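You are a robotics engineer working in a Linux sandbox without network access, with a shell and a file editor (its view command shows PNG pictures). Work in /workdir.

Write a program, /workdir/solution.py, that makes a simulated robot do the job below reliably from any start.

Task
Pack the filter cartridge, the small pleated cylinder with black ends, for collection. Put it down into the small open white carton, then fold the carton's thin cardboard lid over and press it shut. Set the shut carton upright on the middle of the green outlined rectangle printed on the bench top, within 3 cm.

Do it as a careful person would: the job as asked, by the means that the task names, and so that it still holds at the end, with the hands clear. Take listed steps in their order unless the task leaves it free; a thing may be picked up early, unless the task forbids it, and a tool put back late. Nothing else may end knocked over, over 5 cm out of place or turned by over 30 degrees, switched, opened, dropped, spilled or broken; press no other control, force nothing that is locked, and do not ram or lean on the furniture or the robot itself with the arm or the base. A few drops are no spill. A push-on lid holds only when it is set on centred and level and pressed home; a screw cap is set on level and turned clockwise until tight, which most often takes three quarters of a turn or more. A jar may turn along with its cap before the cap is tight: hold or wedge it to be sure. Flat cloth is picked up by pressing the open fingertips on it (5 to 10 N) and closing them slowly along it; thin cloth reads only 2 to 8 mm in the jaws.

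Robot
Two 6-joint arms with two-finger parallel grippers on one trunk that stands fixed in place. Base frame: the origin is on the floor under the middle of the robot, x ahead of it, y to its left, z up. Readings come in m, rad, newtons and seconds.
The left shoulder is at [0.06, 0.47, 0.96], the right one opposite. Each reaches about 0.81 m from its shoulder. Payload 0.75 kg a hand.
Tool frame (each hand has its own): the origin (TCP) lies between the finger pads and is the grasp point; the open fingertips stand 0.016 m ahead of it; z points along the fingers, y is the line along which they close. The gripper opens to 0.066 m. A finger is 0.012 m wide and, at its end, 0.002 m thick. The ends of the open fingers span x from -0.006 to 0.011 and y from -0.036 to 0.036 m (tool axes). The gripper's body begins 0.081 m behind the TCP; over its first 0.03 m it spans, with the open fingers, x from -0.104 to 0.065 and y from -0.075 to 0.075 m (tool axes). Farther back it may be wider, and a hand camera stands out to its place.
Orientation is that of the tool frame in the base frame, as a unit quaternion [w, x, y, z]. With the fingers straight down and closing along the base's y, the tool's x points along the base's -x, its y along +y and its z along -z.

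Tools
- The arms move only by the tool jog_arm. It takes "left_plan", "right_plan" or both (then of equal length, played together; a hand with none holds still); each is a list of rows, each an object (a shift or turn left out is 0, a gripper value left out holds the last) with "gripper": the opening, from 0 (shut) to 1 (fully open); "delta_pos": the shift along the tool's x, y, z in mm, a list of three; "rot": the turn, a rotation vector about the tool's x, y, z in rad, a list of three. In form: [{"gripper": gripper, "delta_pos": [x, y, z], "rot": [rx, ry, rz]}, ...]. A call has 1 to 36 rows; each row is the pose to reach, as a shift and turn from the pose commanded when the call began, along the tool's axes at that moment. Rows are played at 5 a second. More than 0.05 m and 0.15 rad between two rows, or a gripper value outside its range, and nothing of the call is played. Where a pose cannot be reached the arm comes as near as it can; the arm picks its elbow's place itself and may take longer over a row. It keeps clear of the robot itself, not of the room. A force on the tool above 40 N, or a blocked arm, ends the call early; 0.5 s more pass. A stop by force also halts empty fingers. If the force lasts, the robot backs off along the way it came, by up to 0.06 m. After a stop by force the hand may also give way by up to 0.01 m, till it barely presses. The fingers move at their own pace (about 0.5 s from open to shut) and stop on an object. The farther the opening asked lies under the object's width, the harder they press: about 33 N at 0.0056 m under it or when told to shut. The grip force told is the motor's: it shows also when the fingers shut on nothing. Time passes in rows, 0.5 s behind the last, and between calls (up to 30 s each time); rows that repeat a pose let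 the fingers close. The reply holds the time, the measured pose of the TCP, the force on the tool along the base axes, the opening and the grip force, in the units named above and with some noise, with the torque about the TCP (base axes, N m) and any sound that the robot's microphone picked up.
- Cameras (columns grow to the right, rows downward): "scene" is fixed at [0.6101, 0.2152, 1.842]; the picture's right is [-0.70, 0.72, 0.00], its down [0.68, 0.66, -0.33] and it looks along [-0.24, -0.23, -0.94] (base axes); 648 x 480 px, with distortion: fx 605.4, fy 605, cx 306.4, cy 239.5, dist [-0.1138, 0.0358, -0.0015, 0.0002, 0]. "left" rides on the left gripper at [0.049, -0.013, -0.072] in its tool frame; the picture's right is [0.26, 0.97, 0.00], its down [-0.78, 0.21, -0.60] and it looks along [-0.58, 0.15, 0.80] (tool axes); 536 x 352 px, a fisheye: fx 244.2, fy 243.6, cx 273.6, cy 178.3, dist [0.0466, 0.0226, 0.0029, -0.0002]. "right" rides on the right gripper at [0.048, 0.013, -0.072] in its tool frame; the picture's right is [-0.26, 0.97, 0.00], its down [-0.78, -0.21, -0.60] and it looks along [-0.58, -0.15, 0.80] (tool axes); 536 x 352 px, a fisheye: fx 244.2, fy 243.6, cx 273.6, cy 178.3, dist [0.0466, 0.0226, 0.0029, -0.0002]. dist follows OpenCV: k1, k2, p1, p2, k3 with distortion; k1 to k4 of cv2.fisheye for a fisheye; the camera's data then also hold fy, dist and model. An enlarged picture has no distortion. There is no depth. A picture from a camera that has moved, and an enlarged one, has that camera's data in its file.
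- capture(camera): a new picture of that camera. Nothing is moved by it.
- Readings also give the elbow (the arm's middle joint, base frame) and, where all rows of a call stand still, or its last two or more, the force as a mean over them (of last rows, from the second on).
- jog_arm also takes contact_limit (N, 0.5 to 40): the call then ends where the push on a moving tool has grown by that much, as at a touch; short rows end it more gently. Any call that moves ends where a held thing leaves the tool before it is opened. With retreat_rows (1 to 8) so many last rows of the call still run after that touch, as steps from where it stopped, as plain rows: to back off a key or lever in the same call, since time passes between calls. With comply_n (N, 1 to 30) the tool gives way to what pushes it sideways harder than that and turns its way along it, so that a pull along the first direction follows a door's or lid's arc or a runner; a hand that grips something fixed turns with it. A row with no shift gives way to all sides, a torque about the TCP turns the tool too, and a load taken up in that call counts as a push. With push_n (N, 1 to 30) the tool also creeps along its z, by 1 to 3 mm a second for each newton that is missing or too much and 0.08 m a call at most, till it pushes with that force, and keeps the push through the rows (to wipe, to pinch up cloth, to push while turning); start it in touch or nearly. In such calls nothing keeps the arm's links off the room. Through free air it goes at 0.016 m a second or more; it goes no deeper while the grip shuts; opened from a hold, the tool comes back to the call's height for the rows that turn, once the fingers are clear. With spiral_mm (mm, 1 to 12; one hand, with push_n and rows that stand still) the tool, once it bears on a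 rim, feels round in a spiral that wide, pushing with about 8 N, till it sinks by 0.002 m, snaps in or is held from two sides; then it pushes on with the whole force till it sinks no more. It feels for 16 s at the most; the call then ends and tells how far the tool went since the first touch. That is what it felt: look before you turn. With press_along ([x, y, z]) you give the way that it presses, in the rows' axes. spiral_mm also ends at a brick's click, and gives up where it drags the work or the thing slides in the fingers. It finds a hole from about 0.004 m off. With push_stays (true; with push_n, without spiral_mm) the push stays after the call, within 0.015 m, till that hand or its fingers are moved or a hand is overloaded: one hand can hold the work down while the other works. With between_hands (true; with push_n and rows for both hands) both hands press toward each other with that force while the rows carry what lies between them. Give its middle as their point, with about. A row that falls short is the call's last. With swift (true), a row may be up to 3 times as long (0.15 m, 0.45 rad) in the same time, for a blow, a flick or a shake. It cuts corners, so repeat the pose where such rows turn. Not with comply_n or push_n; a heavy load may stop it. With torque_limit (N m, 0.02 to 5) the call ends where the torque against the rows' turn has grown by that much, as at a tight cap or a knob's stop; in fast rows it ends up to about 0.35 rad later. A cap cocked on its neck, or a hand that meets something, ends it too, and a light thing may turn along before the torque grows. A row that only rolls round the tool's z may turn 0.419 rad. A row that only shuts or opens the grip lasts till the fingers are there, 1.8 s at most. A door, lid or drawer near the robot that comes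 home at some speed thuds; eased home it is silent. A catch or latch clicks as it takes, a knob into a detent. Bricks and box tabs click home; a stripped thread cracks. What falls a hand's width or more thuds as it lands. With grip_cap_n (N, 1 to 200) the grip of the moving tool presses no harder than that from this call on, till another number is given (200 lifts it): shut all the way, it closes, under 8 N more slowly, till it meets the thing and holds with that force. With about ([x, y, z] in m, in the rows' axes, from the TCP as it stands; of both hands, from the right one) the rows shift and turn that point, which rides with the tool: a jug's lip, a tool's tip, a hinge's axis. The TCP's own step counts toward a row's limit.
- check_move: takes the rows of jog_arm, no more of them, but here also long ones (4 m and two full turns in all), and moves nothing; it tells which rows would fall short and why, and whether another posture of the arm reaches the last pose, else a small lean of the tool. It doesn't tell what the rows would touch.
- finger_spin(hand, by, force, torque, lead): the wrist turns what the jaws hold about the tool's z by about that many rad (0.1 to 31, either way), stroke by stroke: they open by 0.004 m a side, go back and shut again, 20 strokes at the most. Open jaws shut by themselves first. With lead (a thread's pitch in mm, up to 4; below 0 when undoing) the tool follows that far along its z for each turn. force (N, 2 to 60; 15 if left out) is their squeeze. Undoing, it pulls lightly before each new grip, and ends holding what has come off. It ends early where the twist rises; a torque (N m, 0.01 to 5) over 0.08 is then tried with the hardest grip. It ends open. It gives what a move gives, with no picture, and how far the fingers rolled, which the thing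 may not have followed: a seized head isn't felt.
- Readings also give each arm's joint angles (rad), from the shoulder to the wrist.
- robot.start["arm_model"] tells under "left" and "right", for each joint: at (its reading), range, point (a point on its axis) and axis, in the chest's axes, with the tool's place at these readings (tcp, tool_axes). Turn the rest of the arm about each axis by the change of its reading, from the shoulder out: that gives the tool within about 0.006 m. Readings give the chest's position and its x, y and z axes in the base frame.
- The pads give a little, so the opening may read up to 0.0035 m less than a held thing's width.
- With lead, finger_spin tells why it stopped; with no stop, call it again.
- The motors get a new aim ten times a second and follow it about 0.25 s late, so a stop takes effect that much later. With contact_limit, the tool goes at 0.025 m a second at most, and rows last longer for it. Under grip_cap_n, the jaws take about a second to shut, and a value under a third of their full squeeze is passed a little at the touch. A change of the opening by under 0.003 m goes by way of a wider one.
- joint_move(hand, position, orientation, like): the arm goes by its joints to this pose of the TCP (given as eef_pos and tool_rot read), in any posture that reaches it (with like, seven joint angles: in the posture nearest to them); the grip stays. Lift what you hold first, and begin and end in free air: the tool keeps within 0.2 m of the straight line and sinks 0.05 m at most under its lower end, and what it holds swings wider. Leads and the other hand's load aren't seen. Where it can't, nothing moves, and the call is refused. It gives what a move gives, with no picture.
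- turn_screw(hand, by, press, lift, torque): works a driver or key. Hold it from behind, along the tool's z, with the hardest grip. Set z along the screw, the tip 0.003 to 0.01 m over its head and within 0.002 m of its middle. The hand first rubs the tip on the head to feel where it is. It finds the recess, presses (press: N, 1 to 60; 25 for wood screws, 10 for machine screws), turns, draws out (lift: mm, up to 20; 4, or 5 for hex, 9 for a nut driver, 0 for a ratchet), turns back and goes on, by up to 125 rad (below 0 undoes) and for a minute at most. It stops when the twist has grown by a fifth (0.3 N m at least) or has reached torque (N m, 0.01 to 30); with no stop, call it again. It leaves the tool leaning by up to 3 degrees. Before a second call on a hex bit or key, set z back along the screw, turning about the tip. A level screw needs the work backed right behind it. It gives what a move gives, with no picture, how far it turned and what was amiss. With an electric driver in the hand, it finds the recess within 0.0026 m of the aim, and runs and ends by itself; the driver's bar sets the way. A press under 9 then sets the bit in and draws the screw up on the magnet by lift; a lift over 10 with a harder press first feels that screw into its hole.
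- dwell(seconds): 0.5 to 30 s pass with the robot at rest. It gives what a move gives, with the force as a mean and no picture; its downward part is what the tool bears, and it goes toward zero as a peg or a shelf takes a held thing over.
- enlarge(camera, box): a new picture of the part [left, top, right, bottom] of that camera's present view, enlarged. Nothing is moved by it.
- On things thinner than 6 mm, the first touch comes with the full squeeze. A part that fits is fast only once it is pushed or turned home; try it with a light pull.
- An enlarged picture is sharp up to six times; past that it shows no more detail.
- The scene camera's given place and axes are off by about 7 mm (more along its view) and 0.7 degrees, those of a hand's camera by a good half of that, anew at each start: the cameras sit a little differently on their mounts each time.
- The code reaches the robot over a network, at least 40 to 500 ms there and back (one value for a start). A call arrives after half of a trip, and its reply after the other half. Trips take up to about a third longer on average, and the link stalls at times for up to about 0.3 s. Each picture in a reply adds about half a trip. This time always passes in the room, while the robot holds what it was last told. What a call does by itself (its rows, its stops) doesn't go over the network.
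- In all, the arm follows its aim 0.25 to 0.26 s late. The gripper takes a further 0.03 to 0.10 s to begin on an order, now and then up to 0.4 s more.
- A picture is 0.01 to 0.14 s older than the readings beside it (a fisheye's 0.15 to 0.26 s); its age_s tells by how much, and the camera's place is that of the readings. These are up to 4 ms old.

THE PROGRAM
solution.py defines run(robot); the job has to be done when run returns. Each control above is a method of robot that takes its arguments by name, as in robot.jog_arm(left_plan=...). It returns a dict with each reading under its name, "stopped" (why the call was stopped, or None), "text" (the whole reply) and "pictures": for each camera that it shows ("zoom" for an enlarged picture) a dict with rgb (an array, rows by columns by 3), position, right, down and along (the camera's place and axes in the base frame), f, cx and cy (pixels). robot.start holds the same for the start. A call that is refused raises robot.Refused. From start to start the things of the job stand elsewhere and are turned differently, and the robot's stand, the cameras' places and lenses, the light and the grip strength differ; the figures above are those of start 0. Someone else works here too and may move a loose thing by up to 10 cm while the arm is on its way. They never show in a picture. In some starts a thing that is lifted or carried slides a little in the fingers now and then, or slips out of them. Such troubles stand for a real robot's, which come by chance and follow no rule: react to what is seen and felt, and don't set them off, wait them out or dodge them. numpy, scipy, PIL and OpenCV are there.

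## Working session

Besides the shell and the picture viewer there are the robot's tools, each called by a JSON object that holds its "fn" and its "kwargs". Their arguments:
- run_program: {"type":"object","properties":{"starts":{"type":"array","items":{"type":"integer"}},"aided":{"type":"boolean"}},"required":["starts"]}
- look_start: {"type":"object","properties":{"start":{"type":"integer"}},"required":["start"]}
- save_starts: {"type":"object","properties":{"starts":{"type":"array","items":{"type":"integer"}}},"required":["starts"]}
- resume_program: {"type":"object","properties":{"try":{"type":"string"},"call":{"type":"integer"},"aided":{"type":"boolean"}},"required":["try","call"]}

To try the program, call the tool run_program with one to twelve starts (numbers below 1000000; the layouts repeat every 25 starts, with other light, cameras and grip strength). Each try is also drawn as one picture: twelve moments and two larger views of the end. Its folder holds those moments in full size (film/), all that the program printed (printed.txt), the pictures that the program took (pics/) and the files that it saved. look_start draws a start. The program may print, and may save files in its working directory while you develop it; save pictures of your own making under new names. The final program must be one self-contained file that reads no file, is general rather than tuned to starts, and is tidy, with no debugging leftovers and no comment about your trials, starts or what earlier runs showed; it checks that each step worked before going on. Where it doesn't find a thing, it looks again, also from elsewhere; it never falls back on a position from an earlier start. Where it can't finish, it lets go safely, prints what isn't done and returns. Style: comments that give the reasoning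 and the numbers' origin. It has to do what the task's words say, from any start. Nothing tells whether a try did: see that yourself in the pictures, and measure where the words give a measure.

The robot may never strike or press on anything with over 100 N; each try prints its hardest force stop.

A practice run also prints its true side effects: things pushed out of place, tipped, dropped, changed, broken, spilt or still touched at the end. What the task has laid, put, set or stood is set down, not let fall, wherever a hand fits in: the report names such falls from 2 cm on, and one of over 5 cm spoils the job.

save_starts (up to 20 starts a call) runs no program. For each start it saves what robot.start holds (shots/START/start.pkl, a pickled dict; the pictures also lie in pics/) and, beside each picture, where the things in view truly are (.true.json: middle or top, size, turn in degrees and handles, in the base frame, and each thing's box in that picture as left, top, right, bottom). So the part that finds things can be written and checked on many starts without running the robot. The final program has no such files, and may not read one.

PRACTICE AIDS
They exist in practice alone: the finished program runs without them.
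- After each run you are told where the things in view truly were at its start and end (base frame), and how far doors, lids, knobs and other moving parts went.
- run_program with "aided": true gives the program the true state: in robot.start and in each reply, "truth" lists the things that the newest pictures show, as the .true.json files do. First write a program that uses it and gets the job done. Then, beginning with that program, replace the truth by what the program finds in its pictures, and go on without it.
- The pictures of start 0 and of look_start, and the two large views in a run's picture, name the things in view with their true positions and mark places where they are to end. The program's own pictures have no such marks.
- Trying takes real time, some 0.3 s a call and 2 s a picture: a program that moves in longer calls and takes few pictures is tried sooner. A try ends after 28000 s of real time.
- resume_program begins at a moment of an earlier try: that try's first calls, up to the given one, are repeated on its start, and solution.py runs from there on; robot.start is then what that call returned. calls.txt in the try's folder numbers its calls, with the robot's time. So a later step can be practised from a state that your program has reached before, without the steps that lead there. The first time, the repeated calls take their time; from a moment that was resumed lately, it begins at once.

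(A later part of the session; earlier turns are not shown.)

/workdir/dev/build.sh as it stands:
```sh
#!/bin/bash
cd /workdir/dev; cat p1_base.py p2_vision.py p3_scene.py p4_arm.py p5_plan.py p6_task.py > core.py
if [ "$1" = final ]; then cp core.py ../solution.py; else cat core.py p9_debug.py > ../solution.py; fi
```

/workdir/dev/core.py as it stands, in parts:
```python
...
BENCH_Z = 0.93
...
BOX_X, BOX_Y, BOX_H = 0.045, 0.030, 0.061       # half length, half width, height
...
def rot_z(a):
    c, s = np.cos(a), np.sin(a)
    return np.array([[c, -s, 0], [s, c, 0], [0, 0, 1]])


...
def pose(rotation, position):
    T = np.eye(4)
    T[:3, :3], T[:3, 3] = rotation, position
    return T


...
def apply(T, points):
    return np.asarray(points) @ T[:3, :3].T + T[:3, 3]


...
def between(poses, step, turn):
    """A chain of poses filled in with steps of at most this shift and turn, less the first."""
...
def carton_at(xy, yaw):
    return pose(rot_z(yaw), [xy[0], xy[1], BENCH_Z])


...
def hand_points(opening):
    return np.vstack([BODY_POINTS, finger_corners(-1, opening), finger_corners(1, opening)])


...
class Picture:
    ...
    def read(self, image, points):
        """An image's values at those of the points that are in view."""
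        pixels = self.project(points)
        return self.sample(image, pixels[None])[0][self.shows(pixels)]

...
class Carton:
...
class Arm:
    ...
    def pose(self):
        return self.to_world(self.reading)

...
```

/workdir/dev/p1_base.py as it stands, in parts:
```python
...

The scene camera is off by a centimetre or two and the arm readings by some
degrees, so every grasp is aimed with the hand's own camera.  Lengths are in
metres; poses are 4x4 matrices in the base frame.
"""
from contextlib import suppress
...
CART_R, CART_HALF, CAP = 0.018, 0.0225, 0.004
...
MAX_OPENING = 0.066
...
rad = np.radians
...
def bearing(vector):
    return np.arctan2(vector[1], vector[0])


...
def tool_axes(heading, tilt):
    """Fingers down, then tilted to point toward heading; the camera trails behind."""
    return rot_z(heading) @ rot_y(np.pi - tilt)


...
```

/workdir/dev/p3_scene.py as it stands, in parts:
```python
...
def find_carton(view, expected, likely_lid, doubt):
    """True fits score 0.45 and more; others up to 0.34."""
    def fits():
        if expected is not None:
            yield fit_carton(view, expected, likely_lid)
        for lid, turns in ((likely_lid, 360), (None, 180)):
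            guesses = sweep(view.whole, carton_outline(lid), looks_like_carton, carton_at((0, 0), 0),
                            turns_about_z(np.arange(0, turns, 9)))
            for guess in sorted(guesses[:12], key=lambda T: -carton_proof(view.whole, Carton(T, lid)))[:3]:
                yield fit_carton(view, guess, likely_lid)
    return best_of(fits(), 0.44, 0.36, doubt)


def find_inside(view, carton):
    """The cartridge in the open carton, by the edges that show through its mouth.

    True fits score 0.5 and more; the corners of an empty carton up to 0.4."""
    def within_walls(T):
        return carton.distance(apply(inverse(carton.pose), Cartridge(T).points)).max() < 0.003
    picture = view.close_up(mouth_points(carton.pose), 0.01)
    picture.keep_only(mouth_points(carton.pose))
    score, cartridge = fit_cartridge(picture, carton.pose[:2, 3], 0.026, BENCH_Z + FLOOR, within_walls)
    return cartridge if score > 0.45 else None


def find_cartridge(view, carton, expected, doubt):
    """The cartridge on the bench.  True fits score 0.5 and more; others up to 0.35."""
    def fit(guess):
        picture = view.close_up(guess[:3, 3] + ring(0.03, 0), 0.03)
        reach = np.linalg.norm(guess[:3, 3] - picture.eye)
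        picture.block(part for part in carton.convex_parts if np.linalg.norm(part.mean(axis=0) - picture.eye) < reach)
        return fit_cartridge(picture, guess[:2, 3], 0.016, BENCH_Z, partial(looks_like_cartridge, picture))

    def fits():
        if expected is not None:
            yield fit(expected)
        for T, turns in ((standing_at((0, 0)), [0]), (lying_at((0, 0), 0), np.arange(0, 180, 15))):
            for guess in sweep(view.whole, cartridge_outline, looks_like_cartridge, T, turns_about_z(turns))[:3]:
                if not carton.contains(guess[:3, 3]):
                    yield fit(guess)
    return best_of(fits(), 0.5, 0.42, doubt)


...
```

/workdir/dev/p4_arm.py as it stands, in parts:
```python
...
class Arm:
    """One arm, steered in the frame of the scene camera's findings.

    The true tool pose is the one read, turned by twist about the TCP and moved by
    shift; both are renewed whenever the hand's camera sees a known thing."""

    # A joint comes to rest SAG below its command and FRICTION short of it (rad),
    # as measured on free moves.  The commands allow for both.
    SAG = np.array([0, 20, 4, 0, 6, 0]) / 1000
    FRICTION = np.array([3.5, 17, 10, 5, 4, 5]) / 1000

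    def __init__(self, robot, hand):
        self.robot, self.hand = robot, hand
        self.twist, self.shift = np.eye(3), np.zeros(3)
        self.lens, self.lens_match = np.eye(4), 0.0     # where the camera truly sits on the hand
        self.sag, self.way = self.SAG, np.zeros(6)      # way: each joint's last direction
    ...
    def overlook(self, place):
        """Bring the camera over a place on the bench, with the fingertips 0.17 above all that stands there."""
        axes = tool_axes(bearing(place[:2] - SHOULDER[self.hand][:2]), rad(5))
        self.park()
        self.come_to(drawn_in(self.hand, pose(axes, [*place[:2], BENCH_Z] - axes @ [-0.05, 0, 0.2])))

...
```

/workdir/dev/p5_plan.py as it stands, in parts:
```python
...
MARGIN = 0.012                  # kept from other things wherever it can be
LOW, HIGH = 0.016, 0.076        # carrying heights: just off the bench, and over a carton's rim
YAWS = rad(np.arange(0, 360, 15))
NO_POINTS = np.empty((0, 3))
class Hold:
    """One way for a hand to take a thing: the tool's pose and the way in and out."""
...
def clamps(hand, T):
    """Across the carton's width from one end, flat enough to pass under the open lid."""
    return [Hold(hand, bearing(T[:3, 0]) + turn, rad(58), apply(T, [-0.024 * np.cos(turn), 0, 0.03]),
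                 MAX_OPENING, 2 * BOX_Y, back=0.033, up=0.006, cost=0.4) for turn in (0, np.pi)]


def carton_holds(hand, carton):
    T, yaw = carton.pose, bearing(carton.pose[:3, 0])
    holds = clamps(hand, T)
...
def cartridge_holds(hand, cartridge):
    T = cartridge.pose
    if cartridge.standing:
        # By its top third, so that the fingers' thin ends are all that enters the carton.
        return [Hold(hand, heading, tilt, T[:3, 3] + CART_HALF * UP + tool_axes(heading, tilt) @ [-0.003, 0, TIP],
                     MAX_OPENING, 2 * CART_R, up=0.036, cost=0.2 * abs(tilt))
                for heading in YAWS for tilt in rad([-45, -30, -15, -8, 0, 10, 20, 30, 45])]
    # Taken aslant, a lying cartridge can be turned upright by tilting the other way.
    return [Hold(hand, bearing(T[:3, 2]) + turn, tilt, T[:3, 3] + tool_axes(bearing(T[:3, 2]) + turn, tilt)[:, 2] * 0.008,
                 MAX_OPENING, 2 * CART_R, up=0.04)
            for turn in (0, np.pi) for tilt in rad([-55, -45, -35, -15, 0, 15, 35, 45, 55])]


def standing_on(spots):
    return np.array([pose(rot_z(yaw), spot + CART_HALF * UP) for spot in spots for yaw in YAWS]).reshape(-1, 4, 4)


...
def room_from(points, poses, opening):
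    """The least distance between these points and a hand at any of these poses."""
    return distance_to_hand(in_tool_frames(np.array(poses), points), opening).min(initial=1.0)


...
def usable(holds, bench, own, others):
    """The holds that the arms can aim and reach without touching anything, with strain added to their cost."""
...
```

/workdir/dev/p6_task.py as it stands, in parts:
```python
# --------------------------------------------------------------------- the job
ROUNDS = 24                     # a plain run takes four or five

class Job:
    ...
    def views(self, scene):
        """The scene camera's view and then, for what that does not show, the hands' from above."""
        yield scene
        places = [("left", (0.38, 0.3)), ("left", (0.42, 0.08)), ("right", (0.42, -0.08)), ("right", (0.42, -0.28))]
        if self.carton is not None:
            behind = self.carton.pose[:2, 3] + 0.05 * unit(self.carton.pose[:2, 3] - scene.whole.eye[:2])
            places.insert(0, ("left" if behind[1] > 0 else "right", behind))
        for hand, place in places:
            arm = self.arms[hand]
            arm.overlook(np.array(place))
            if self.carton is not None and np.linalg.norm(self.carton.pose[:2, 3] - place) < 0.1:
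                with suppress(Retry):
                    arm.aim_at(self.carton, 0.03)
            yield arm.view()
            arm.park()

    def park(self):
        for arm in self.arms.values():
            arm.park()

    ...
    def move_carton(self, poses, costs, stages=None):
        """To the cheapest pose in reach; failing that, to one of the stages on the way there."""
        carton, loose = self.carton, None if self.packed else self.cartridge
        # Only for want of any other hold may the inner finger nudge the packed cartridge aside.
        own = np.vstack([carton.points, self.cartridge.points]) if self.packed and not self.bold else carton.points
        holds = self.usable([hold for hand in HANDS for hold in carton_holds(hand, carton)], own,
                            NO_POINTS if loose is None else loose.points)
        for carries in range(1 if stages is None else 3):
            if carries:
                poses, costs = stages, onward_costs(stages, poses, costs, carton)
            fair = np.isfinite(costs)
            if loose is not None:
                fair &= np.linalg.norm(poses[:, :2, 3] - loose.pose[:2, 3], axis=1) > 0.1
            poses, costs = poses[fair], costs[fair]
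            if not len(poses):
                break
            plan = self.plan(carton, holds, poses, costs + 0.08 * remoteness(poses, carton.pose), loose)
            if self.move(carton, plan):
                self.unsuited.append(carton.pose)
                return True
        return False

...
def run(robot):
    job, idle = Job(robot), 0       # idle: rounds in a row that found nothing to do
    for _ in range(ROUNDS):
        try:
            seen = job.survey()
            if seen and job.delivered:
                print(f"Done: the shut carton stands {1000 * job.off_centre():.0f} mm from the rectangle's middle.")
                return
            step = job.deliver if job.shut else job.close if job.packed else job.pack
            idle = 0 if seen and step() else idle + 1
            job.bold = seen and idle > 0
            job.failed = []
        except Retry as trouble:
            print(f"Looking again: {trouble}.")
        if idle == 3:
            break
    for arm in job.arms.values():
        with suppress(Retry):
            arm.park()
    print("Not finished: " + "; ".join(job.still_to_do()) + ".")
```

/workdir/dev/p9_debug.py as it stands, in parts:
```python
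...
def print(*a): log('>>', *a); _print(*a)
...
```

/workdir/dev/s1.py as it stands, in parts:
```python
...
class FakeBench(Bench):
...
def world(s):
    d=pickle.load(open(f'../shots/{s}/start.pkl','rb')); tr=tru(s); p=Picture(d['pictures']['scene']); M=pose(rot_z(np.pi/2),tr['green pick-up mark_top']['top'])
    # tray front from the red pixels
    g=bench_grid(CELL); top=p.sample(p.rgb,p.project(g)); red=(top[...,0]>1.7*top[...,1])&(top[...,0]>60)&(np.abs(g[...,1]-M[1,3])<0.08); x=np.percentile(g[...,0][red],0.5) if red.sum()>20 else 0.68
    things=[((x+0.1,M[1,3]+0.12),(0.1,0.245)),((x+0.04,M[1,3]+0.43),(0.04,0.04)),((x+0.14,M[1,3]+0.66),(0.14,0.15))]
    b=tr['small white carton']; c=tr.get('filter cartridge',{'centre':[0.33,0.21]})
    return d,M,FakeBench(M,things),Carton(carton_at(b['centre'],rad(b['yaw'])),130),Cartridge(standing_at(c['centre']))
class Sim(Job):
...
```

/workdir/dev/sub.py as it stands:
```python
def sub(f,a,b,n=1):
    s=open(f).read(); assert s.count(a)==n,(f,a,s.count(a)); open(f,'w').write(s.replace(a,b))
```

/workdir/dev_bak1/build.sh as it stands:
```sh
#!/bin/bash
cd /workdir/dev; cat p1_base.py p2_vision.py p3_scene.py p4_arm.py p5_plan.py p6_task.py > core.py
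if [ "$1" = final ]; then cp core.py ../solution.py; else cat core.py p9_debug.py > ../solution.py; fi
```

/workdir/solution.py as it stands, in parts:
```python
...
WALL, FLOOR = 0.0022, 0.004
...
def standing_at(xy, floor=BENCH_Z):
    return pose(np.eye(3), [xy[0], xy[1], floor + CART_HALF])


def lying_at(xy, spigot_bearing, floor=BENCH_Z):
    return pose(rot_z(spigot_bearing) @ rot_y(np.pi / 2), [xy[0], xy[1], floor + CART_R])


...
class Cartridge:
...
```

```bash
cd /workdir/dev; cut -c1-700 s1_all.txt
```

```text
== 
50 50 [ 0  0  2 34  8  6]
== carton
50 50 [ 0  0  0 37  9  4]
== cart
35 (0.45,-0.06,62) k(0.54,0.20) CARTO r w60 t58 c0.6 n13 h16 ->(0.50,0.10,75) | CARTO l w2 t-15 c0.6 n20 h16 ->(0.54,0.34,105) | CARTR l w36 t-30 c0.1 n8 h16 ->(0.48,0.20,0) | CARTO l w2 t0 c0.2 n7 h16 ->(0.50,0.38,105) | IN l w36 t-8 c0.0 n20 h16 | CARTO l w60 t58 c0.4 n19 h16 ->(0.50,0.10,75) | FOLD c0.4 0.0 deliver 60 n21 20s
50 50 [ 0  0  2 31 14  2  0  1]
== lying
5 (0.34,0.14,-30) k(0.42,0.17) CARTO l w2 t-15 c0.2 n15 h16 ->(0.44,0.06,15) | CARTO l w2 t-15 c0.2 n8 h16 ->(0.40,0.02,0) | CARTR l w36 t15 c0.2 n7 h32 ->(0.38,0.22,-158) | CARTR l w36 t55 c0.0 n20 h32 ->(0.38,0.22,-75) | CARTO l w2 t15 c0.3 n12 h16 ->(0.40,0.10,90) | IN l w36 t-15 c0.1 n28 h16  | FOLD c0.4 0.0 deliver 75 n16 7s
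7 (0.38,0.12,-24) k(0.45,0.17) CARTO l w2 t0 c0.2 n8 h16 ->(0.36,0.08,15) | CARTO l w2 t0 c0.2 n6 h16 ->(0.36,0.10,30) | CARTO l w2 t15 c0.3 n7 h16 ->(0.40,0.06,30) | CARTR l w36 t45 c0.9 n14 h32 ->(0.40,0.26,-152) | CARTR l w36 t-45 c0.0 n18 h32 ->(0.40,0.26,-90) | CARTO l w2 t15 c0.3 n10 h16 ->(0.36,0.12,90) | IN l w36 t0 c0.0 n16 h16  | FOLD c0.4 0.0 deliver 75 n19 10s
13 (0.42,0.06,-22) k(0.52,0.07) CARTO l w2 t15 c0.3 n16 h16 ->(0.46,0.16,45) | CARTO l w2 t15 c0.3 n7 h16 ->(0.46,0.16,75) | CARTO l w2 t45 c0.6 n15 h16 ->(0.46,-0.02,105) | CARTO r w2 t-15 c1.2 n7 h16 ->(0.46,-0.06,90) | CARTO r w2 t-45 c0.2 n7 h16 ->(0.46,-0.02,75) | CARTO r w2 t-45 c0.2 n8 h16 ->(0.46,-0.08,75) | CARTO r w2 t30 c0.2 n9 h16 ->(0.46,-0.02,30) | CARTO r w2 t30 c0.2 n7 h16 ->(0.46,-0.06,60) | CARTO r w2 t45 c0.3 n10 h16 ->(0.46,-0.02,0) | CARTO l w60 t58 c0.4 n20 h16 ->(0.46,0.20,60) 6s
32 (0.38,0.12,-24) k(0.33,0.22) CARTO l w2 t0 c0.2 n9 h16 ->(0.38,0.12,30) | CARTO l w2 t0 c0.2 n7 h16 ->(0.36,0.08,15) | CARTR l w36 t45 c0.0 n7 h32 ->(0.38,0.24,-156) | CARTR l w36 t15 c0.3 n9 h32 ->(0.42,0.30,-145) | CARTR l w36 t-35 c0.0 n18 h32 ->(0.42,0.30,-75) | CARTO l w2 t0 c0.2 n11 h16 ->(0.36,0.14,90) | IN l w36 t0 c0.0 n17 h16  | FOLD c0.4 0.0 deliver 75 n20 13s
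49 50 [ 0  0  0  1 13 24  8  1  2  0  1]
== shut
50 50 [ 0 48  2]
== packed
50 50 [ 0 14 30  6]
== synth
```

```bash
cd /workdir/dev; python - <<'E'
from sub import sub
sub('p1_base.py','''The scene camera is off by a centimetre or two and the arm readings by some
degrees, so every grasp is aimed with the hand's own camera.  Lengths are in
metres; poses are 4x4 matrices in the base frame.
''','''Things are found by fitting their outlines to the edges in a picture.  The scene
camera is off by a centimetre or two, so it is first set right by a hand's look
at the rectangle; the arm readings are off by some degrees, so every grasp is
aimed with the hand's own camera.  Lengths are in metres; poses are 4x4 matrices
in the base frame.
''')
sub('p3_scene.py','''    """True fits score 0.45 and more; others up to 0.34."""''','''    """The carton, or None.  In plain view nearly half of its outline lies on edges; by chance, a third at most."""''')
sub('p3_scene.py','''    True fits score 0.5 and more; the corners of an empty carton up to 0.4."""''','''    It has to match better than the 0.4 that the corners of an empty carton can give."""''')
sub('p3_scene.py','''    """The cartridge on the bench.  True fits score 0.5 and more; others up to 0.35."""''','''    """The cartridge on the bench, or None.  In plain view half of its outline lies on edges; by chance, a third."""''')
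sub('p4_arm.py','''    # A joint comes to rest SAG below its command and FRICTION short of it (rad),
    # as measured on free moves.  The commands allow for both.''','''    # In free air a joint's reading comes to rest SAG below its command and FRICTION
    # short of it (rad).  The commands allow for both.''')
sub('p4_arm.py','''with the fingertips 0.17 above all that stands there."""''','''with the TCP 0.2 up: well above all that stands there."""''')
sub('p6_task.py','''# a plain run takes four or five''','''# four steps and a last look, with ample room for detours and mishaps''')
sub('p6_task.py','''        """To the cheapest pose in reach; failing that, to one of the stages on the way there."""''','''        """To the cheapest pose in reach; failing that, to a stage from which one or two more carries get there."""''')
sub('p5_plan.py','''    return [Hold(hand, bearing(T[:3, 2]) + turn, tilt, T[:3, 3] + tool_axes(bearing(T[:3, 2]) + turn, tilt)[:, 2] * 0.008,
                 MAX_OPENING, 2 * CART_R, up=0.04)
            for turn in (0, np.pi) for tilt in rad([-55, -45, -35, -15, 0, 15, 35, 45, 55])]
''','''    return [Hold(hand, heading, tilt, T[:3, 3] + 0.008 * tool_axes(heading, tilt)[:, 2],
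                 MAX_OPENING, 2 * CART_R, up=0.04)
            for heading in (bearing(T[:3, 2]), bearing(-T[:3, 2]))
            for tilt in rad([-55, -45, -35, -15, 0, 15, 35, 45, 55])]
''')
E
cat p[1-6]_*.py > /tmp/c.py; awk 'length>120{print FILENAME": "FNR": "length}' p[1-6]_*.py; python -m pyflakes /tmp/c.py 2>&1 | head; python -m pycodestyle --max-line-length=120 /tmp/c.py 2>&1 | head -20; python - <<'E'
import ast,re,collections
src=open('/tmp/c.py').read(); t=ast.parse(src)
defs=set()
for n in ast.walk(t):
    if isinstance(n,(ast.FunctionDef,ast.ClassDef)): defs.add(n.name)
    if isinstance(n,ast.Name) and isinstance(n.ctx,ast.Store): defs.add(n.id)
    if isinstance(n,ast.Attribute) and isinstance(n.ctx,ast.Store): defs.add(n.attr)
used=collections.Counter()
for n in ast.walk(t):
    if isinstance(n,ast.Name) and isinstance(n.ctx,ast.Load): used[n.id]+=1
    if isinstance(n,ast.Attribute) and isinstance(n.ctx,ast.Load): used[n.attr]+=1
print('unused',[d for d in defs if not used[d]])
for f in ast.walk(t):
    if isinstance(f,ast.FunctionDef):
        loads={n.id for n in ast.walk(f) if isinstance(n,ast.Name) and isinstance(n.ctx,ast.Load)}
        st={n.id for n in ast.walk(f) if isinstance(n,ast.Name) and isinstance(n.ctx,ast.Store)}|{a.arg for a in f.args.args}
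        if st-loads-{'_','self'}: print(f.name,st-loads-{'_','self'})
E
cut -c1-500 s1_all.txt | sed -n '/synth/,$p'
```

```text
python3.13: No module named pyflakes
python3.13: No module named pycodestyle
unused ['_', 'run', '__init__']
mark_outline {'eye'}
fingers_outline {'eye'}
== synth
```

```bash
cd /workdir/dev; sleep 240; cut -c1-600 s1_all.txt | sed -n '/synth/,$p'; python -c "import scipy; print(scipy.__version__)"
```

```text
== synth
FAIL 201 m(0.52,-0.17) x0.66 (0.53,-0.02,-49) k(0.56,0.26) CARTR l w36 t20 c0.1 n12 h16 ->(0.48,0.38,15) | CARTR l w36 t0 c0.0 n8 h16 ->(0.48,0.32,-15) | CARTR l w36 t0 c0.0 n8 h16 ->(0.48,0.38,15) | CARTR l w36 t0 c0.0 n7 h16 ->(0.48,0.32,0) | CARTR l w36 t0 c0.0 n8 h16 ->(0.48,0.38,15) | CARTR l w36 t0 c0.0 n8 h16 ->(0.48,0.32,0) | CARTR l w36 t0 c0.0 n7 h16 ->(0.48,0.38,0) | CARTR l w36 t0 c0.0 n9 h16 ->(0.48,0.30,-15) | CARTR l w36 t0 c0.0 n8 h16 ->(0.48,0.38,15) | CARTR l w36 t0 c0.0 n8 h16 ->(0.48,0.32,-15) | CARTR l w36 t0 c0.0 n8 h16 ->(0.48,0.38,15) | CARTR l w36 t0 c0.0 n7 h16 ->(0.4
 236 m(0.47,-0.17) x0.67 (0.43,-0.06,-109) k(0.47,0.02) CARTR l w36 t45 c0.3 n21 h16 ->(0.44,0.34,45) | CARTO r w60 t58 c0.4 n14 h16 ->(0.46,0.12,-105) | CARTO l w2 t45 c0.3 n16 h16 ->(0.46,0.14,30) | CARTR l w36 t0 c0.0 n8 h16 ->(0.46,0.40,15) | CARTO l w2 t15 c0.3 n8 h16 ->(0.46,0.14,75) | IN l w36 t-15 c0.1 n22 h16  | FOLD c0.4 0.0 deliver 60 n20 23s
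FAIL 333 m(0.52,-0.12) x0.67 (0.50,0.06,54) k(0.44,0.27) CARTR l w36 t0 c0.0 n11 h16 ->(0.48,0.38,15) | CARTR l w36 t0 c0.0 n7 h16 ->(0.48,0.32,0) | CARTR l w36 t0 c0.0 n8 h16 ->(0.48,0.38,15) | CARTR l w36 t0 c0.0 n8 h16 ->(0.48,0.32,-15) | CARTR l w36 t0 c0.0 n8 h16 ->(0.48,0.38,15) | CARTR l w36 t0 c0.0 n7 h16 ->(0.48,0.32,0) | CARTR l w36 t0 c0.0 n8 h16 ->(0.48,0.38,15) | CARTR l w36 t0 c0.0 n8 h16 ->(0.48,0.32,-15) | CARTR l w36 t0 c0.0 n8 h16 ->(0.48,0.38,15) | CARTR l w36 t0 c0.0 n8 h16 ->(0.48,0.32,-15) | CARTR l w36 t0 c0.0 n8 h16 ->(0.48,0.38,15) | CARTR l w36 t0 c0.0 n9 h16 ->(0.48,
 398 m(0.47,-0.17) x0.61 (0.46,0.05,1) k(0.55,0.06) CARTO l w60 t58 c0.4 n9 h16 ->(0.46,0.12,30) | CARTO l w2 t15 c0.3 n9 h16 ->(0.46,0.14,75) | CARTO l w60 t58 c0.4 n12 h16 ->(0.46,0.00,90) | CARTR l w36 t-45 c0.6 n20 h16 ->(0.44,0.34,15) | CARTO l w60 t58 c0.4 n12 h16 ->(0.46,0.14,75) | IN l w36 t-15 c0.1 n20 h16  | FOLD c0.4 0.0 deliver 60 n20 7s
198 200 [  0   0  12 115  44  18   7   2   0   0   0   0   0   0   2]
1.16.1
```

```bash
cd /workdir/dev; ./build.sh; cat > t39.py <<'E'
exec(open('s1.py').read().split("def one")[0])
m=np.array([0.465,-0.165]); M=pose(rot_z(np.pi/2),[*m,BENCH_Z]); x=0.9
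B=FakeBench(M,[((0.7,0.6),(0.05,0.3))]); B.to_things[:]=1
def cell(a):
    x,y=a; out=''
    for yaw in range(0,360,15):
        C=Carton(carton_at((x,y),rad(yaw)),130)
        H=[h for h in carton_holds('left',C)+carton_holds('right',C)]
        U=usable(H,B,C.points,NO_POINTS)
        out+='.' if U else 'X'
    return out
if __name__=='__main__':
    from multiprocessing import Pool
    ys=(-0.16,-0.1,-0.04,0.02,0.08,0.14); xs=(0.44,0.48,0.52,0.56,0.6)
    R=Pool(2).map(cell,[(x,y) for x in xs for y in ys],1)
    print('     ',*['%-24.2f'%y for y in ys])
    for i,x in enumerate(xs): print('%.2f '%x,*R[i*len(ys):(i+1)*len(ys)])
E
export OMP_NUM_THREADS=1 OPENBLAS_NUM_THREADS=1; time python t39.py
```

```text
      -0.16                    -0.10                    -0.04                    0.02                     0.08                     0.14                    
0.44  ........................ ........................ ........................ ........................ ........................ ........................
0.48  ........................ ........................ ........................ ........................ ........................ ........................
0.52  ........................ ........................ .........X.............. ........................ ...X.................... ........................
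0.56  ........X............... .......X................ .........X...........X.. ...X...........X........ ........................ ...XX...................
0.60  .......XXX.............. .......XXXX........XXXX. ...X..XX.......X..XX.... ...X..X..X.....X..X..X.. ..X..X........X..X...... ...XXX..................
real	0m53.853s
user	1m44.052s
sys	0m0.057s
```

```bash
cd /workdir/dev; python - <<'E'
from sub import sub
sub('p5_plan.py','''    """Across the carton's width from one end, flat enough to pass under the open lid."""
    return [Hold(hand, bearing(T[:3, 0]) + turn, rad(58), apply(T, [-0.024 * np.cos(turn), 0, 0.03]),
                 MAX_OPENING, 2 * BOX_Y, back=0.033, up=0.006, cost=0.4) for turn in (0, np.pi)]
''','''    """Across the carton's width from one end, flat enough to pass under the open lid.

    The steeper kind, which has to sit lower and nearer the end, serves where the wrist would be straight."""
    return [Hold(hand, bearing(T[:3, 0]) + turn, rad(tilt), apply(T, [-x * np.cos(turn), 0, z]),
                 MAX_OPENING, 2 * BOX_Y, back=0.057 - x, up=0.006, cost=cost)
            for tilt, x, z, cost in ((58, 0.024, 0.03, 0.4), (48, 0.026, 0.022, 0.9)) for turn in (0, np.pi)]
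''')
E
./build.sh; export OMP_NUM_THREADS=1 OPENBLAS_NUM_THREADS=1; python - <<'E'
exec(open('core.py').read())
for lid in (150,130,120,110,100):
    C=Carton(carton_at((0.45,0),0),lid)
    print(lid,[round(1e3*room_from(C.points,between([h.near,h.near,h.pose],0.004,0.2),h.opening),1) for h in clamps('right',C.pose)],[round(1e3*room_from(C.points[C.points[:,2]>BENCH_Z+0.0615],between([h.near,h.near,h.pose],0.004,0.2),h.opening),1) for h in clamps('right',C.pose)],[round(1e3*(apply(h.pose,hand_points(h.opening))[:,2].min()-BENCH_Z),1) for h in clamps('right',C.pose)])
E
python t39.py; python s2.py "[201,333,1000,21,79,82,101,110,118,134,236,398,1027,1038,1070,1077,1078]" 0 | cut -c1-600
```

```text
150 [np.float64(2.0), np.float64(2.0), np.float64(0.4), np.float64(0.4)] [np.float64(2.5), np.float64(2.5), np.float64(0.4), np.float64(0.4)] [np.float64(17.7), np.float64(17.7), np.float64(15.3), np.float64(15.3)]
130 [np.float64(1.7), np.float64(1.7), np.float64(1.4), np.float64(1.4)] [np.float64(3.3), np.float64(3.3), np.float64(1.4), np.float64(1.4)] [np.float64(17.7), np.float64(17.7), np.float64(15.3), np.float64(15.3)]
120 [np.float64(1.6), np.float64(1.6), np.float64(1.6), np.float64(1.6)] [np.float64(1.6), np.float64(1.6), np.float64(1.6), np.float64(1.6)] [np.float64(17.7), np.float64(17.7), np.float64(15.3), np.float64(15.3)]
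110 [np.float64(1.6), np.float64(1.6), np.float64(1.6), np.float64(1.6)] [np.float64(1.6), np.float64(1.6), np.float64(1.6), np.float64(1.6)] [np.float64(17.7), np.float64(17.7), np.float64(15.3), np.float64(15.3)]
100 [np.float64(1.5), np.float64(1.5), np.float64(1.5), np.float64(1.5)] [np.float64(1.5), np.float64(1.5), np.float64(1.5), np.float64(1.5)] [np.float64(17.7), np.float64(17.7), np.float64(15.3), np.float64(15.3)]
      -0.16                    -0.10                    -0.04                    0.02                     0.08                     0.14                    
0.44  ........................ ........................ ........................ ........................ ........................ ........................
0.48  ........................ ........................ ........................ ........................ ........................ ........................
0.52  ........................ ........................ .........X.............. ........................ ...X.................... ........................
0.56  ........X............... .......X................ .........X...........X.. ...X...........X........ ........................ ...XX...................
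0.60  .......XXX.............. .......XXXX........XXXX. ...X..XX.......X..XX.... ...X..X..X.....X..X..X.. ..X..X........X..X...... ...XXX..................
FAIL 201 m(0.52,-0.17) x0.66 (0.53,-0.02,-49) k(0.56,0.26) CARTR l w36 t20 c0.1 n12 h16 ->(0.48,0.38,15) | CARTR l w36 t0 c0.0 n8 h16 ->(0.48,0.32,-15) | CARTR l w36 t0 c0.0 n8 h16 ->(0.48,0.38,15) | CARTR l w36 t0 c0.0 n7 h16 ->(0.48,0.32,0) | CARTR l w36 t0 c0.0 n8 h16 ->(0.48,0.38,15) | CARTR l w36 t0 c0.0 n8 h16 ->(0.48,0.32,0) | CARTR l w36 t0 c0.0 n7 h16 ->(0.48,0.38,0) | CARTR l w36 t0 c0.0 n9 h16 ->(0.48,0.30,-15) | CARTR l w36 t0 c0.0 n8 h16 ->(0.48,0.38,15) | CARTR l w36 t0 c0.0 n8 h16 ->(0.48,0.32,-15) | CARTR l w36 t0 c0.0 n8 h16 ->(0.48,0.38,15) | CARTR l w36 t0 c0.0 n7 h16 ->(0.4
FAIL 333 m(0.52,-0.12) x0.67 (0.50,0.06,54) k(0.44,0.27) CARTR l w36 t0 c0.0 n11 h16 ->(0.48,0.38,15) | CARTR l w36 t0 c0.0 n7 h16 ->(0.48,0.32,0) | CARTR l w36 t0 c0.0 n8 h16 ->(0.48,0.38,15) | CARTR l w36 t0 c0.0 n8 h16 ->(0.48,0.32,-15) | CARTR l w36 t0 c0.0 n8 h16 ->(0.48,0.38,15) | CARTR l w36 t0 c0.0 n7 h16 ->(0.48,0.32,0) | CARTR l w36 t0 c0.0 n8 h16 ->(0.48,0.38,15) | CARTR l w36 t0 c0.0 n8 h16 ->(0.48,0.32,-15) | CARTR l w36 t0 c0.0 n8 h16 ->(0.48,0.38,15) | CARTR l w36 t0 c0.0 n8 h16 ->(0.48,0.32,-15) | CARTR l w36 t0 c0.0 n8 h16 ->(0.48,0.38,15) | CARTR l w36 t0 c0.0 n9 h16 ->(0.48,
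FAIL 1000 m(0.52,-0.12) x0.66 (0.52,-0.06,129) k(0.49,0.16) CARTR l w36 t-15 c0.1 n14 h16 ->(0.48,0.34,15) | CARTR l w36 t0 c0.0 n7 h16 ->(0.48,0.40,0) | CARTR l w36 t0 c0.0 n8 h16 ->(0.48,0.34,-15) | CARTR l w36 t0 c0.0 n7 h16 ->(0.48,0.40,0) | CARTR l w36 t0 c0.0 n8 h16 ->(0.48,0.34,-15) | CARTR l w36 t0 c0.0 n8 h16 ->(0.48,0.40,15) | CARTR l w36 t0 c0.0 n8 h16 ->(0.48,0.34,-15) | CARTR l w36 t0 c0.0 n8 h16 ->(0.48,0.40,15) | CARTR l w36 t0 c0.0 n8 h16 ->(0.48,0.34,-15) | CARTR l w36 t0 c0.0 n7 h16 ->(0.48,0.40,0) | CARTR l w36 t0 c0.0 n8 h16 ->(0.48,0.34,-15) | CARTR l w36 t0 c0.0 n8 h16 ->
 21 m(0.47,-0.12) x0.64 (0.42,0.17,74) k(0.54,0.12) CARTO l w2 t0 c0.2 n11 h16 ->(0.46,0.26,135) | CARTO l w2 t0 c0.1 n7 h16 ->(0.46,0.32,135) | CARTR l w36 t-45 c0.2 n10 h16 ->(0.44,0.16,0) | CARTO l w2 t0 c0.1 n8 h16 ->(0.46,0.32,90) | IN l w36 t0 c0.0 n16 h16 | CARTO l w2 t15 c0.3 n17 h16 ->(0.46,0.08,90) | FOLD c0.4 0.0 deliver 75 n15 19s
 79 m(0.52,-0.27) x0.72 (0.45,-0.04,45) k(0.54,0.08) CARTR l w36 t-45 c0.2 n21 h16 ->(0.48,0.38,45) | CARTO r w2 t45 c0.3 n10 h16 ->(0.54,-0.08,60) | CARTO r w60 t58 c0.4 n16 h16 ->(0.50,0.14,75) | IN l w36 t-15 c0.6 n22 h16  | FOLD c0.8 0.0 deliver 60 n25 11s
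 82 m(0.52,-0.07) x0.63 (0.45,0.01,55) k(0.54,0.32) CARTO r w2 t45 c0.3 n7 h16 ->(0.50,0.02,60) | CARTO r w60 t58 c1.4 n11 h16 ->(0.50,0.14,75) | IN l w36 t-15 c0.1 n17 h16  | FOLD c0.9 0.0 deliver 75 n15 5s
 101 m(0.52,-0.17) x0.70 (0.48,-0.09,-80) k(0.45,0.07) CARTO r w2 t-45 c0.2 n8 h16 ->(0.50,-0.02,-90) | CARTO l w2 t-45 c0.7 n16 h16 ->(0.50,0.20,-90) | IN l w36 t20 c0.1 n16 h16 | CARTO l w2 t0 c0.3 n14 h16 ->(0.50,0.22,15) | CARTO l w60 t58 c0.4 n11 h16 ->(0.50,0.10,30) | FOLD c0.4 0.0 deliver 0 n18 8s
 110 m(0.52,-0.17) x0.69 (0.45,0.01,26) k(0.55,0.08) CARTR l w36 t-45 c0.9 n21 h16 ->(0.48,0.38,45) | CARTO r w60 t58 c0.4 n14 h16 ->(0.50,0.10,75) | CARTO l w2 t15 c0.6 n8 h16 ->(0.50,0.16,45) | CARTR l w36 t0 c0.0 n7 h16 ->(0.48,0.32,0) | CARTO l w2 t15 c0.4 n7 h16 ->(0.50,0.14,75) | IN l w36 t-15 c0.1 n19 h16  | FOLD c1.1 0.0 deliver 60 n20 19s
 118 m(0.52,-0.07) x0.64 (0.47,0.13,12) k(0.43,0.29) CARTO l w2 t15 c0.3 n10 h16 ->(0.50,0.14,75) | CARTO l w2 t15 c0.3 n7 h16 ->(0.50,0.16,45) | CARTR l w36 t10 c0.0 n10 h16 ->(0.48,0.38,15) | CARTO l w2 t15 c0.3 n7 h16 ->(0.50,0.14,75) | IN l w36 t-15 c0.6 n21 h16  | FOLD c1.4 0.0 NO-DELIVER | CARTO l w60 t58 c0.4 n16 h16 ->(0.52,-0.07,105) 14s
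 134 m(0.52,-0.17) x0.67 (0.47,-0.02,-133) k(0.51,0.27) CARTO r w2 t45 c0.3 n8 h16 ->(0.50,-0.06,-165) | CARTO r w60 t58 c0.4 n14 h16 ->(0.50,0.12,-135) | IN l w36 t20 c0.1 n15 h16  | CARTO l w2 t15 c0.4 n15 h16 ->(0.50,0.28,120) | CARTO l w60 t58 c0.4 n18 h16 ->(0.50,0.02,90) | FOLD c0.4 0.0 deliver 75 n14 7s
 236 m(0.47,-0.17) x0.67 (0.43,-0.06,-109) k(0.47,0.02) CARTR l w36 t45 c0.3 n21 h16 ->(0.44,0.34,45) | CARTO r w60 t58 c0.4 n14 h16 ->(0.46,0.12,-105) | CARTO l w2 t45 c0.3 n16 h16 ->(0.46,0.14,30) | CARTR l w36 t0 c0.0 n8 h16 ->(0.46,0.40,15) | CARTO l w2 t15 c0.3 n8 h16 ->(0.46,0.14,75) | IN l w36 t-15 c0.1 n22 h16  | FOLD c0.4 0.0 deliver 60 n20 21s
 398 m(0.47,-0.17) x0.61 (0.46,0.05,1) k(0.55,0.06) CARTO l w60 t58 c0.4 n9 h16 ->(0.46,0.12,30) | CARTO l w2 t15 c0.3 n9 h16 ->(0.46,0.14,75) | CARTO l w60 t58 c0.4 n12 h16 ->(0.46,0.00,90) | CARTR l w36 t-45 c0.6 n20 h16 ->(0.44,0.34,15) | CARTO l w60 t58 c0.4 n12 h16 ->(0.46,0.14,75) | IN l w36 t-15 c0.1 n20 h16  | FOLD c0.4 0.0 deliver 60 n20 7s
 1027 m(0.52,-0.17) x0.67 (0.48,-0.08,13) k(0.46,0.04) CARTO r w2 t30 c0.3 n12 h16 ->(0.50,-0.08,-75) | CARTO r w2 t-30 c0.3 n7 h16 ->(0.54,-0.06,-75) | CARTR l w36 t30 c0.1 n20 h16 ->(0.48,0.34,30) | CARTO l w60 t58 c0.5 n16 h16 ->(0.50,0.16,-105) | CARTO l w2 t45 c0.3 n16 h16 ->(0.50,0.14,30) | CARTR l w36 t0 c0.0 n8 h16 ->(0.48,0.40,15) | CARTO l w2 t15 c0.9 n8 h16 ->(0.50,0.14,75) | IN l w36 t-15 c0.9 n22 h16  | FOLD c0.9 0.0 deliver 60 n20 21s
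 1038 m(0.52,-0.21) x0.65 (0.52,-0.10,-17) k(0.44,0.08) CARTO r w2 t30 c0.3 n10 h16 ->(0.50,-0.10,-75) | CARTO r w2 t-45 c0.2 n9 h16 ->(0.50,-0.02,-90) | CARTR l w36 t20 c0.1 n19 h16 ->(0.48,0.36,30) | CARTO l w2 t45 c1.2 n16 h16 ->(0.50,0.14,30) | CARTO l w2 t15 c0.8 n8 h16 ->(0.50,0.14,75) | IN l w36 t-15 c0.4 n20 h16  | FOLD c1.1 0.0 deliver 60 n23 15s
 1070 m(0.52,-0.01) x0.62 (0.53,0.06,35) k(0.43,0.32) CARTO r w60 t58 c0.6 n10 h16 ->(0.50,0.14,75) | CARTO l w2 t15 c0.3 n7 h16 ->(0.50,0.16,45) | CARTR l w36 t0 c0.0 n9 h16 ->(0.48,0.40,15) | CARTO l w2 t15 c0.3 n7 h16 ->(0.50,0.14,75) | IN l w36 t-15 c0.9 n22 h16  | FOLD c1.4 0.0 NO-DELIVER | CARTO l w60 t45 c0.0 n13 h16 ->(0.52,-0.01,120) 11s
 1077 m(0.52,-0.27) x0.63 (0.52,-0.04,-87) k(0.55,0.08) CARTR l w36 t45 c0.2 n20 h16 ->(0.48,0.38,30) | CARTO l w60 t58 c0.4 n16 h16 ->(0.50,0.18,-105) | CARTO l w2 t45 c0.3 n16 h16 ->(0.50,0.14,30) | CARTR l w36 t0 c0.0 n8 h16 ->(0.48,0.30,-15) | CARTO l w2 t15 c0.8 n8 h16 ->(0.50,0.14,75) | IN l w36 t-15 c0.1 n19 h16  | FOLD c0.7 0.0 deliver 60 n25 15s
 1078 m(0.52,-0.21) x0.62 (0.50,-0.03,13) k(0.48,0.08) CARTO r w2 t30 c1.2 n12 h16 ->(0.50,-0.10,-75) | CARTO r w2 t-45 c0.3 n8 h16 ->(0.50,-0.04,-90) | CARTR l w36 t30 c0.1 n19 h16 ->(0.48,0.36,30) | CARTO l w60 t58 c0.4 n14 h16 ->(0.50,0.14,-105) | CARTO l w2 t45 c0.3 n16 h16 ->(0.50,0.14,30) | CARTR l w36 t0 c0.0 n8 h16 ->(0.48,0.42,15) | CARTO l w2 t15 c0.3 n8 h16 ->(0.50,0.14,75) | IN l w36 t-15 c0.1 n24 h16  | FOLD c0.9 0.0 deliver 60 n23 19s
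14 17 [0 0 0 0 1 1 2 8 0 2 0 0 0 0 3]
```

```bash
cd /workdir/dev; sed -i 's/(48, 0.026, 0.022, 0.9)/(48, 0.026, 0.019, 0.9)/' p5_plan.py
./build.sh; export OMP_NUM_THREADS=1 OPENBLAS_NUM_THREADS=1; python - <<'E'
exec(open('core.py').read())
for lid in (150,130,120,110,100):
    C=Carton(carton_at((0.45,0),0),lid)
    print(lid,np.round([1e3*room_from(C.points,between([h.near,h.near,h.pose],0.004,0.2),h.opening) for h in clamps('right',C.pose)],1),np.round([1e3*room_from(C.points[C.points[:,2]>BENCH_Z+0.0615],between([h.near,h.near,h.pose],0.004,0.2),h.opening) for h in clamps('right',C.pose)],1))
E
python t39.py; python s2.py "[201,333,1000,79,82]" 0 | cut -c1-600
```

```text
150 [2.  2.  1.7 1.7] [2.5 2.5 1.7 1.7]
130 [1.7 1.7 1.7 1.7] [3.3 3.3 2.8 2.8]
120 [1.6 1.6 1.6 1.6] [1.6 1.6 1.6 1.6]
110 [1.6 1.6 1.6 1.6] [1.6 1.6 1.6 1.6]
100 [1.5 1.5 1.5 1.5] [1.5 1.5 1.5 1.5]
      -0.16                    -0.10                    -0.04                    0.02                     0.08                     0.14                    
0.44  ........................ ........................ ........................ ........................ ........................ ........................
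0.48  ........................ ........................ ........................ ........................ ........................ ........................
0.52  ........................ ........................ ........................ ........................ ........................ ........................
0.56  ........X............... .......X................ ........................ ........................ ........................ ...XX...................
0.60  .......XXX.............. .......XXXX........XXXX. ......XX..........XX.... ......X...........X..... ..X..X........X..X...... ...XXX..................
 201 m(0.52,-0.17) x0.66 (0.53,-0.02,-49) k(0.56,0.26) CARTO l w60 t48 c1.0 n15 h16 ->(0.50,0.14,30) | CARTO l w2 t15 c0.8 n8 h16 ->(0.50,0.14,75) | IN l w36 t-15 c0.1 n15 h16  | FOLD c0.9 0.0 deliver 60 n20 3s
 333 m(0.52,-0.12) x0.67 (0.50,0.06,54) k(0.44,0.27) CARTO r w60 t48 c1.0 n10 h16 ->(0.58,0.00,60) | CARTO r w60 t58 c0.4 n13 h16 ->(0.50,0.14,75) | IN l w36 t-15 c1.1 n19 h1 | FOLD c1.3 0.0 deliver 75 n17 7s
 1000 m(0.52,-0.12) x0.66 (0.52,-0.06,129) k(0.49,0.16) CARTO l w60 t48 c0.9 n28 h16 ->(0.50,0.32,105) | IN l w36 t-15 c0.1 n18 h16 | CARTO l w60 t58 c0.4 n16 h16 ->(0.50,0.10,75) | FOLD c0.5 0.0 deliver 75 n15 3s
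 79 m(0.52,-0.27) x0.72 (0.45,-0.04,45) k(0.54,0.08) CARTR l w36 t-45 c0.2 n21 h16 ->(0.48,0.38,45) | CARTO r w2 t45 c0.3 n10 h16 ->(0.54,-0.08,60) | CARTO r w60 t58 c0.4 n16 h16 ->(0.50,0.14,75) | IN l w36 t-15 c0.6 n22 h16  | FOLD c0.8 0.0 deliver 60 n25 10s
 82 m(0.52,-0.07) x0.63 (0.45,0.01,55) k(0.54,0.32) CARTO r w60 t48 c1.5 n8 h16 ->(0.50,0.06,75) | CARTO r w60 t58 c0.4 n9 h16 ->(0.50,0.14,75) | IN l w36 t-15 c0.1 n17 h16  | FOLD c0.9 0.0 deliver 75 n15 5s
5 5 [0 0 0 0 4 1]
```

```bash
cd /workdir/dev; grep -n "0.0015" p5_plan.py; python - <<'E'
from sub import sub
s=open('p5_plan.py').read().replace('0.0015','GRAZE'); open('p5_plan.py','w').write(s)
sub('p5_plan.py','''LOW, HIGH = ''','''GRAZE = 0.0014                  # kept from the thing itself: about what the open jaws leave beside the lid's hinge
LOW, HIGH = ''')
sub('p6_task.py','''for spot in spots for yaw in YAWS])
        avoided''','''for spot in spots for yaw in YAWS]).reshape(-1, 4, 4)
        avoided''')
sub('p6_task.py','''        except Retry as trouble:
            print(f"Looking''','''        except (Retry, robot.Refused) as trouble:
            print(f"Looking''')
sub('p6_task.py','''        with suppress(Retry):
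            arm.park()
    print("Not''','''        with suppress(Retry, robot.Refused):
            arm.park()
    print("Not''')
E
./build.sh; cat > t40.py <<'E'
exec(open('s1.py').read().split("def one")[0])
d,M,B,C,K=world(5); B.to_things[:]=0.01
for mode in range(4):
    J=Sim(B,M,C,K); J.rng=np.random.default_rng(0)
    if mode==1: J.cartridge=Cartridge(lying_at(K.pose[:2,3],0.3))
    if mode>1: J.packed=True; J.cartridge=Cartridge(standing_at(C.pose[:2,3],BENCH_Z+FLOOR))
    if mode>2: J.shut=True; J.carton=Carton(C.pose,0)
    for J.bold in (False,True): print(mode,(J.deliver if J.shut else J.close if J.packed else J.pack)(),J.log)
E
OMP_NUM_THREADS=1 python t40.py
cat >> ../solution.py <<'E'
_clamps = clamps
def clamps(hand, T):
    H = _clamps(hand, T)
    for h in H[2:]: h.cost = -1
    return H
E
cat p8_drop.py >> ../solution.py;  echo "CASES=[dict(kind='stop',widths=[2*CART_R],range=(0.6,1.0))]" >> ../solution.py
```

```text
126:        if not unbroken(hold.hand, approach) or room_from(own, entry, hold.opening) < 0.0015:
132:        if room > 0.002 and room_from(own, approach, hold.opening) > 0.0015:
265:        if room_from(carton.points, between([hold.near, hold.near, hold.pose], 0.012, 0.2), hold.opening) > 0.0015:
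0 True ['IN l w36 t0 c0.6 n25 h16 ']
0 False ['IN l w36 t0 c0.6 n25 h16 ']
1 False []
1 False []
2 False []
2 False []
3 False []
3 False []
```

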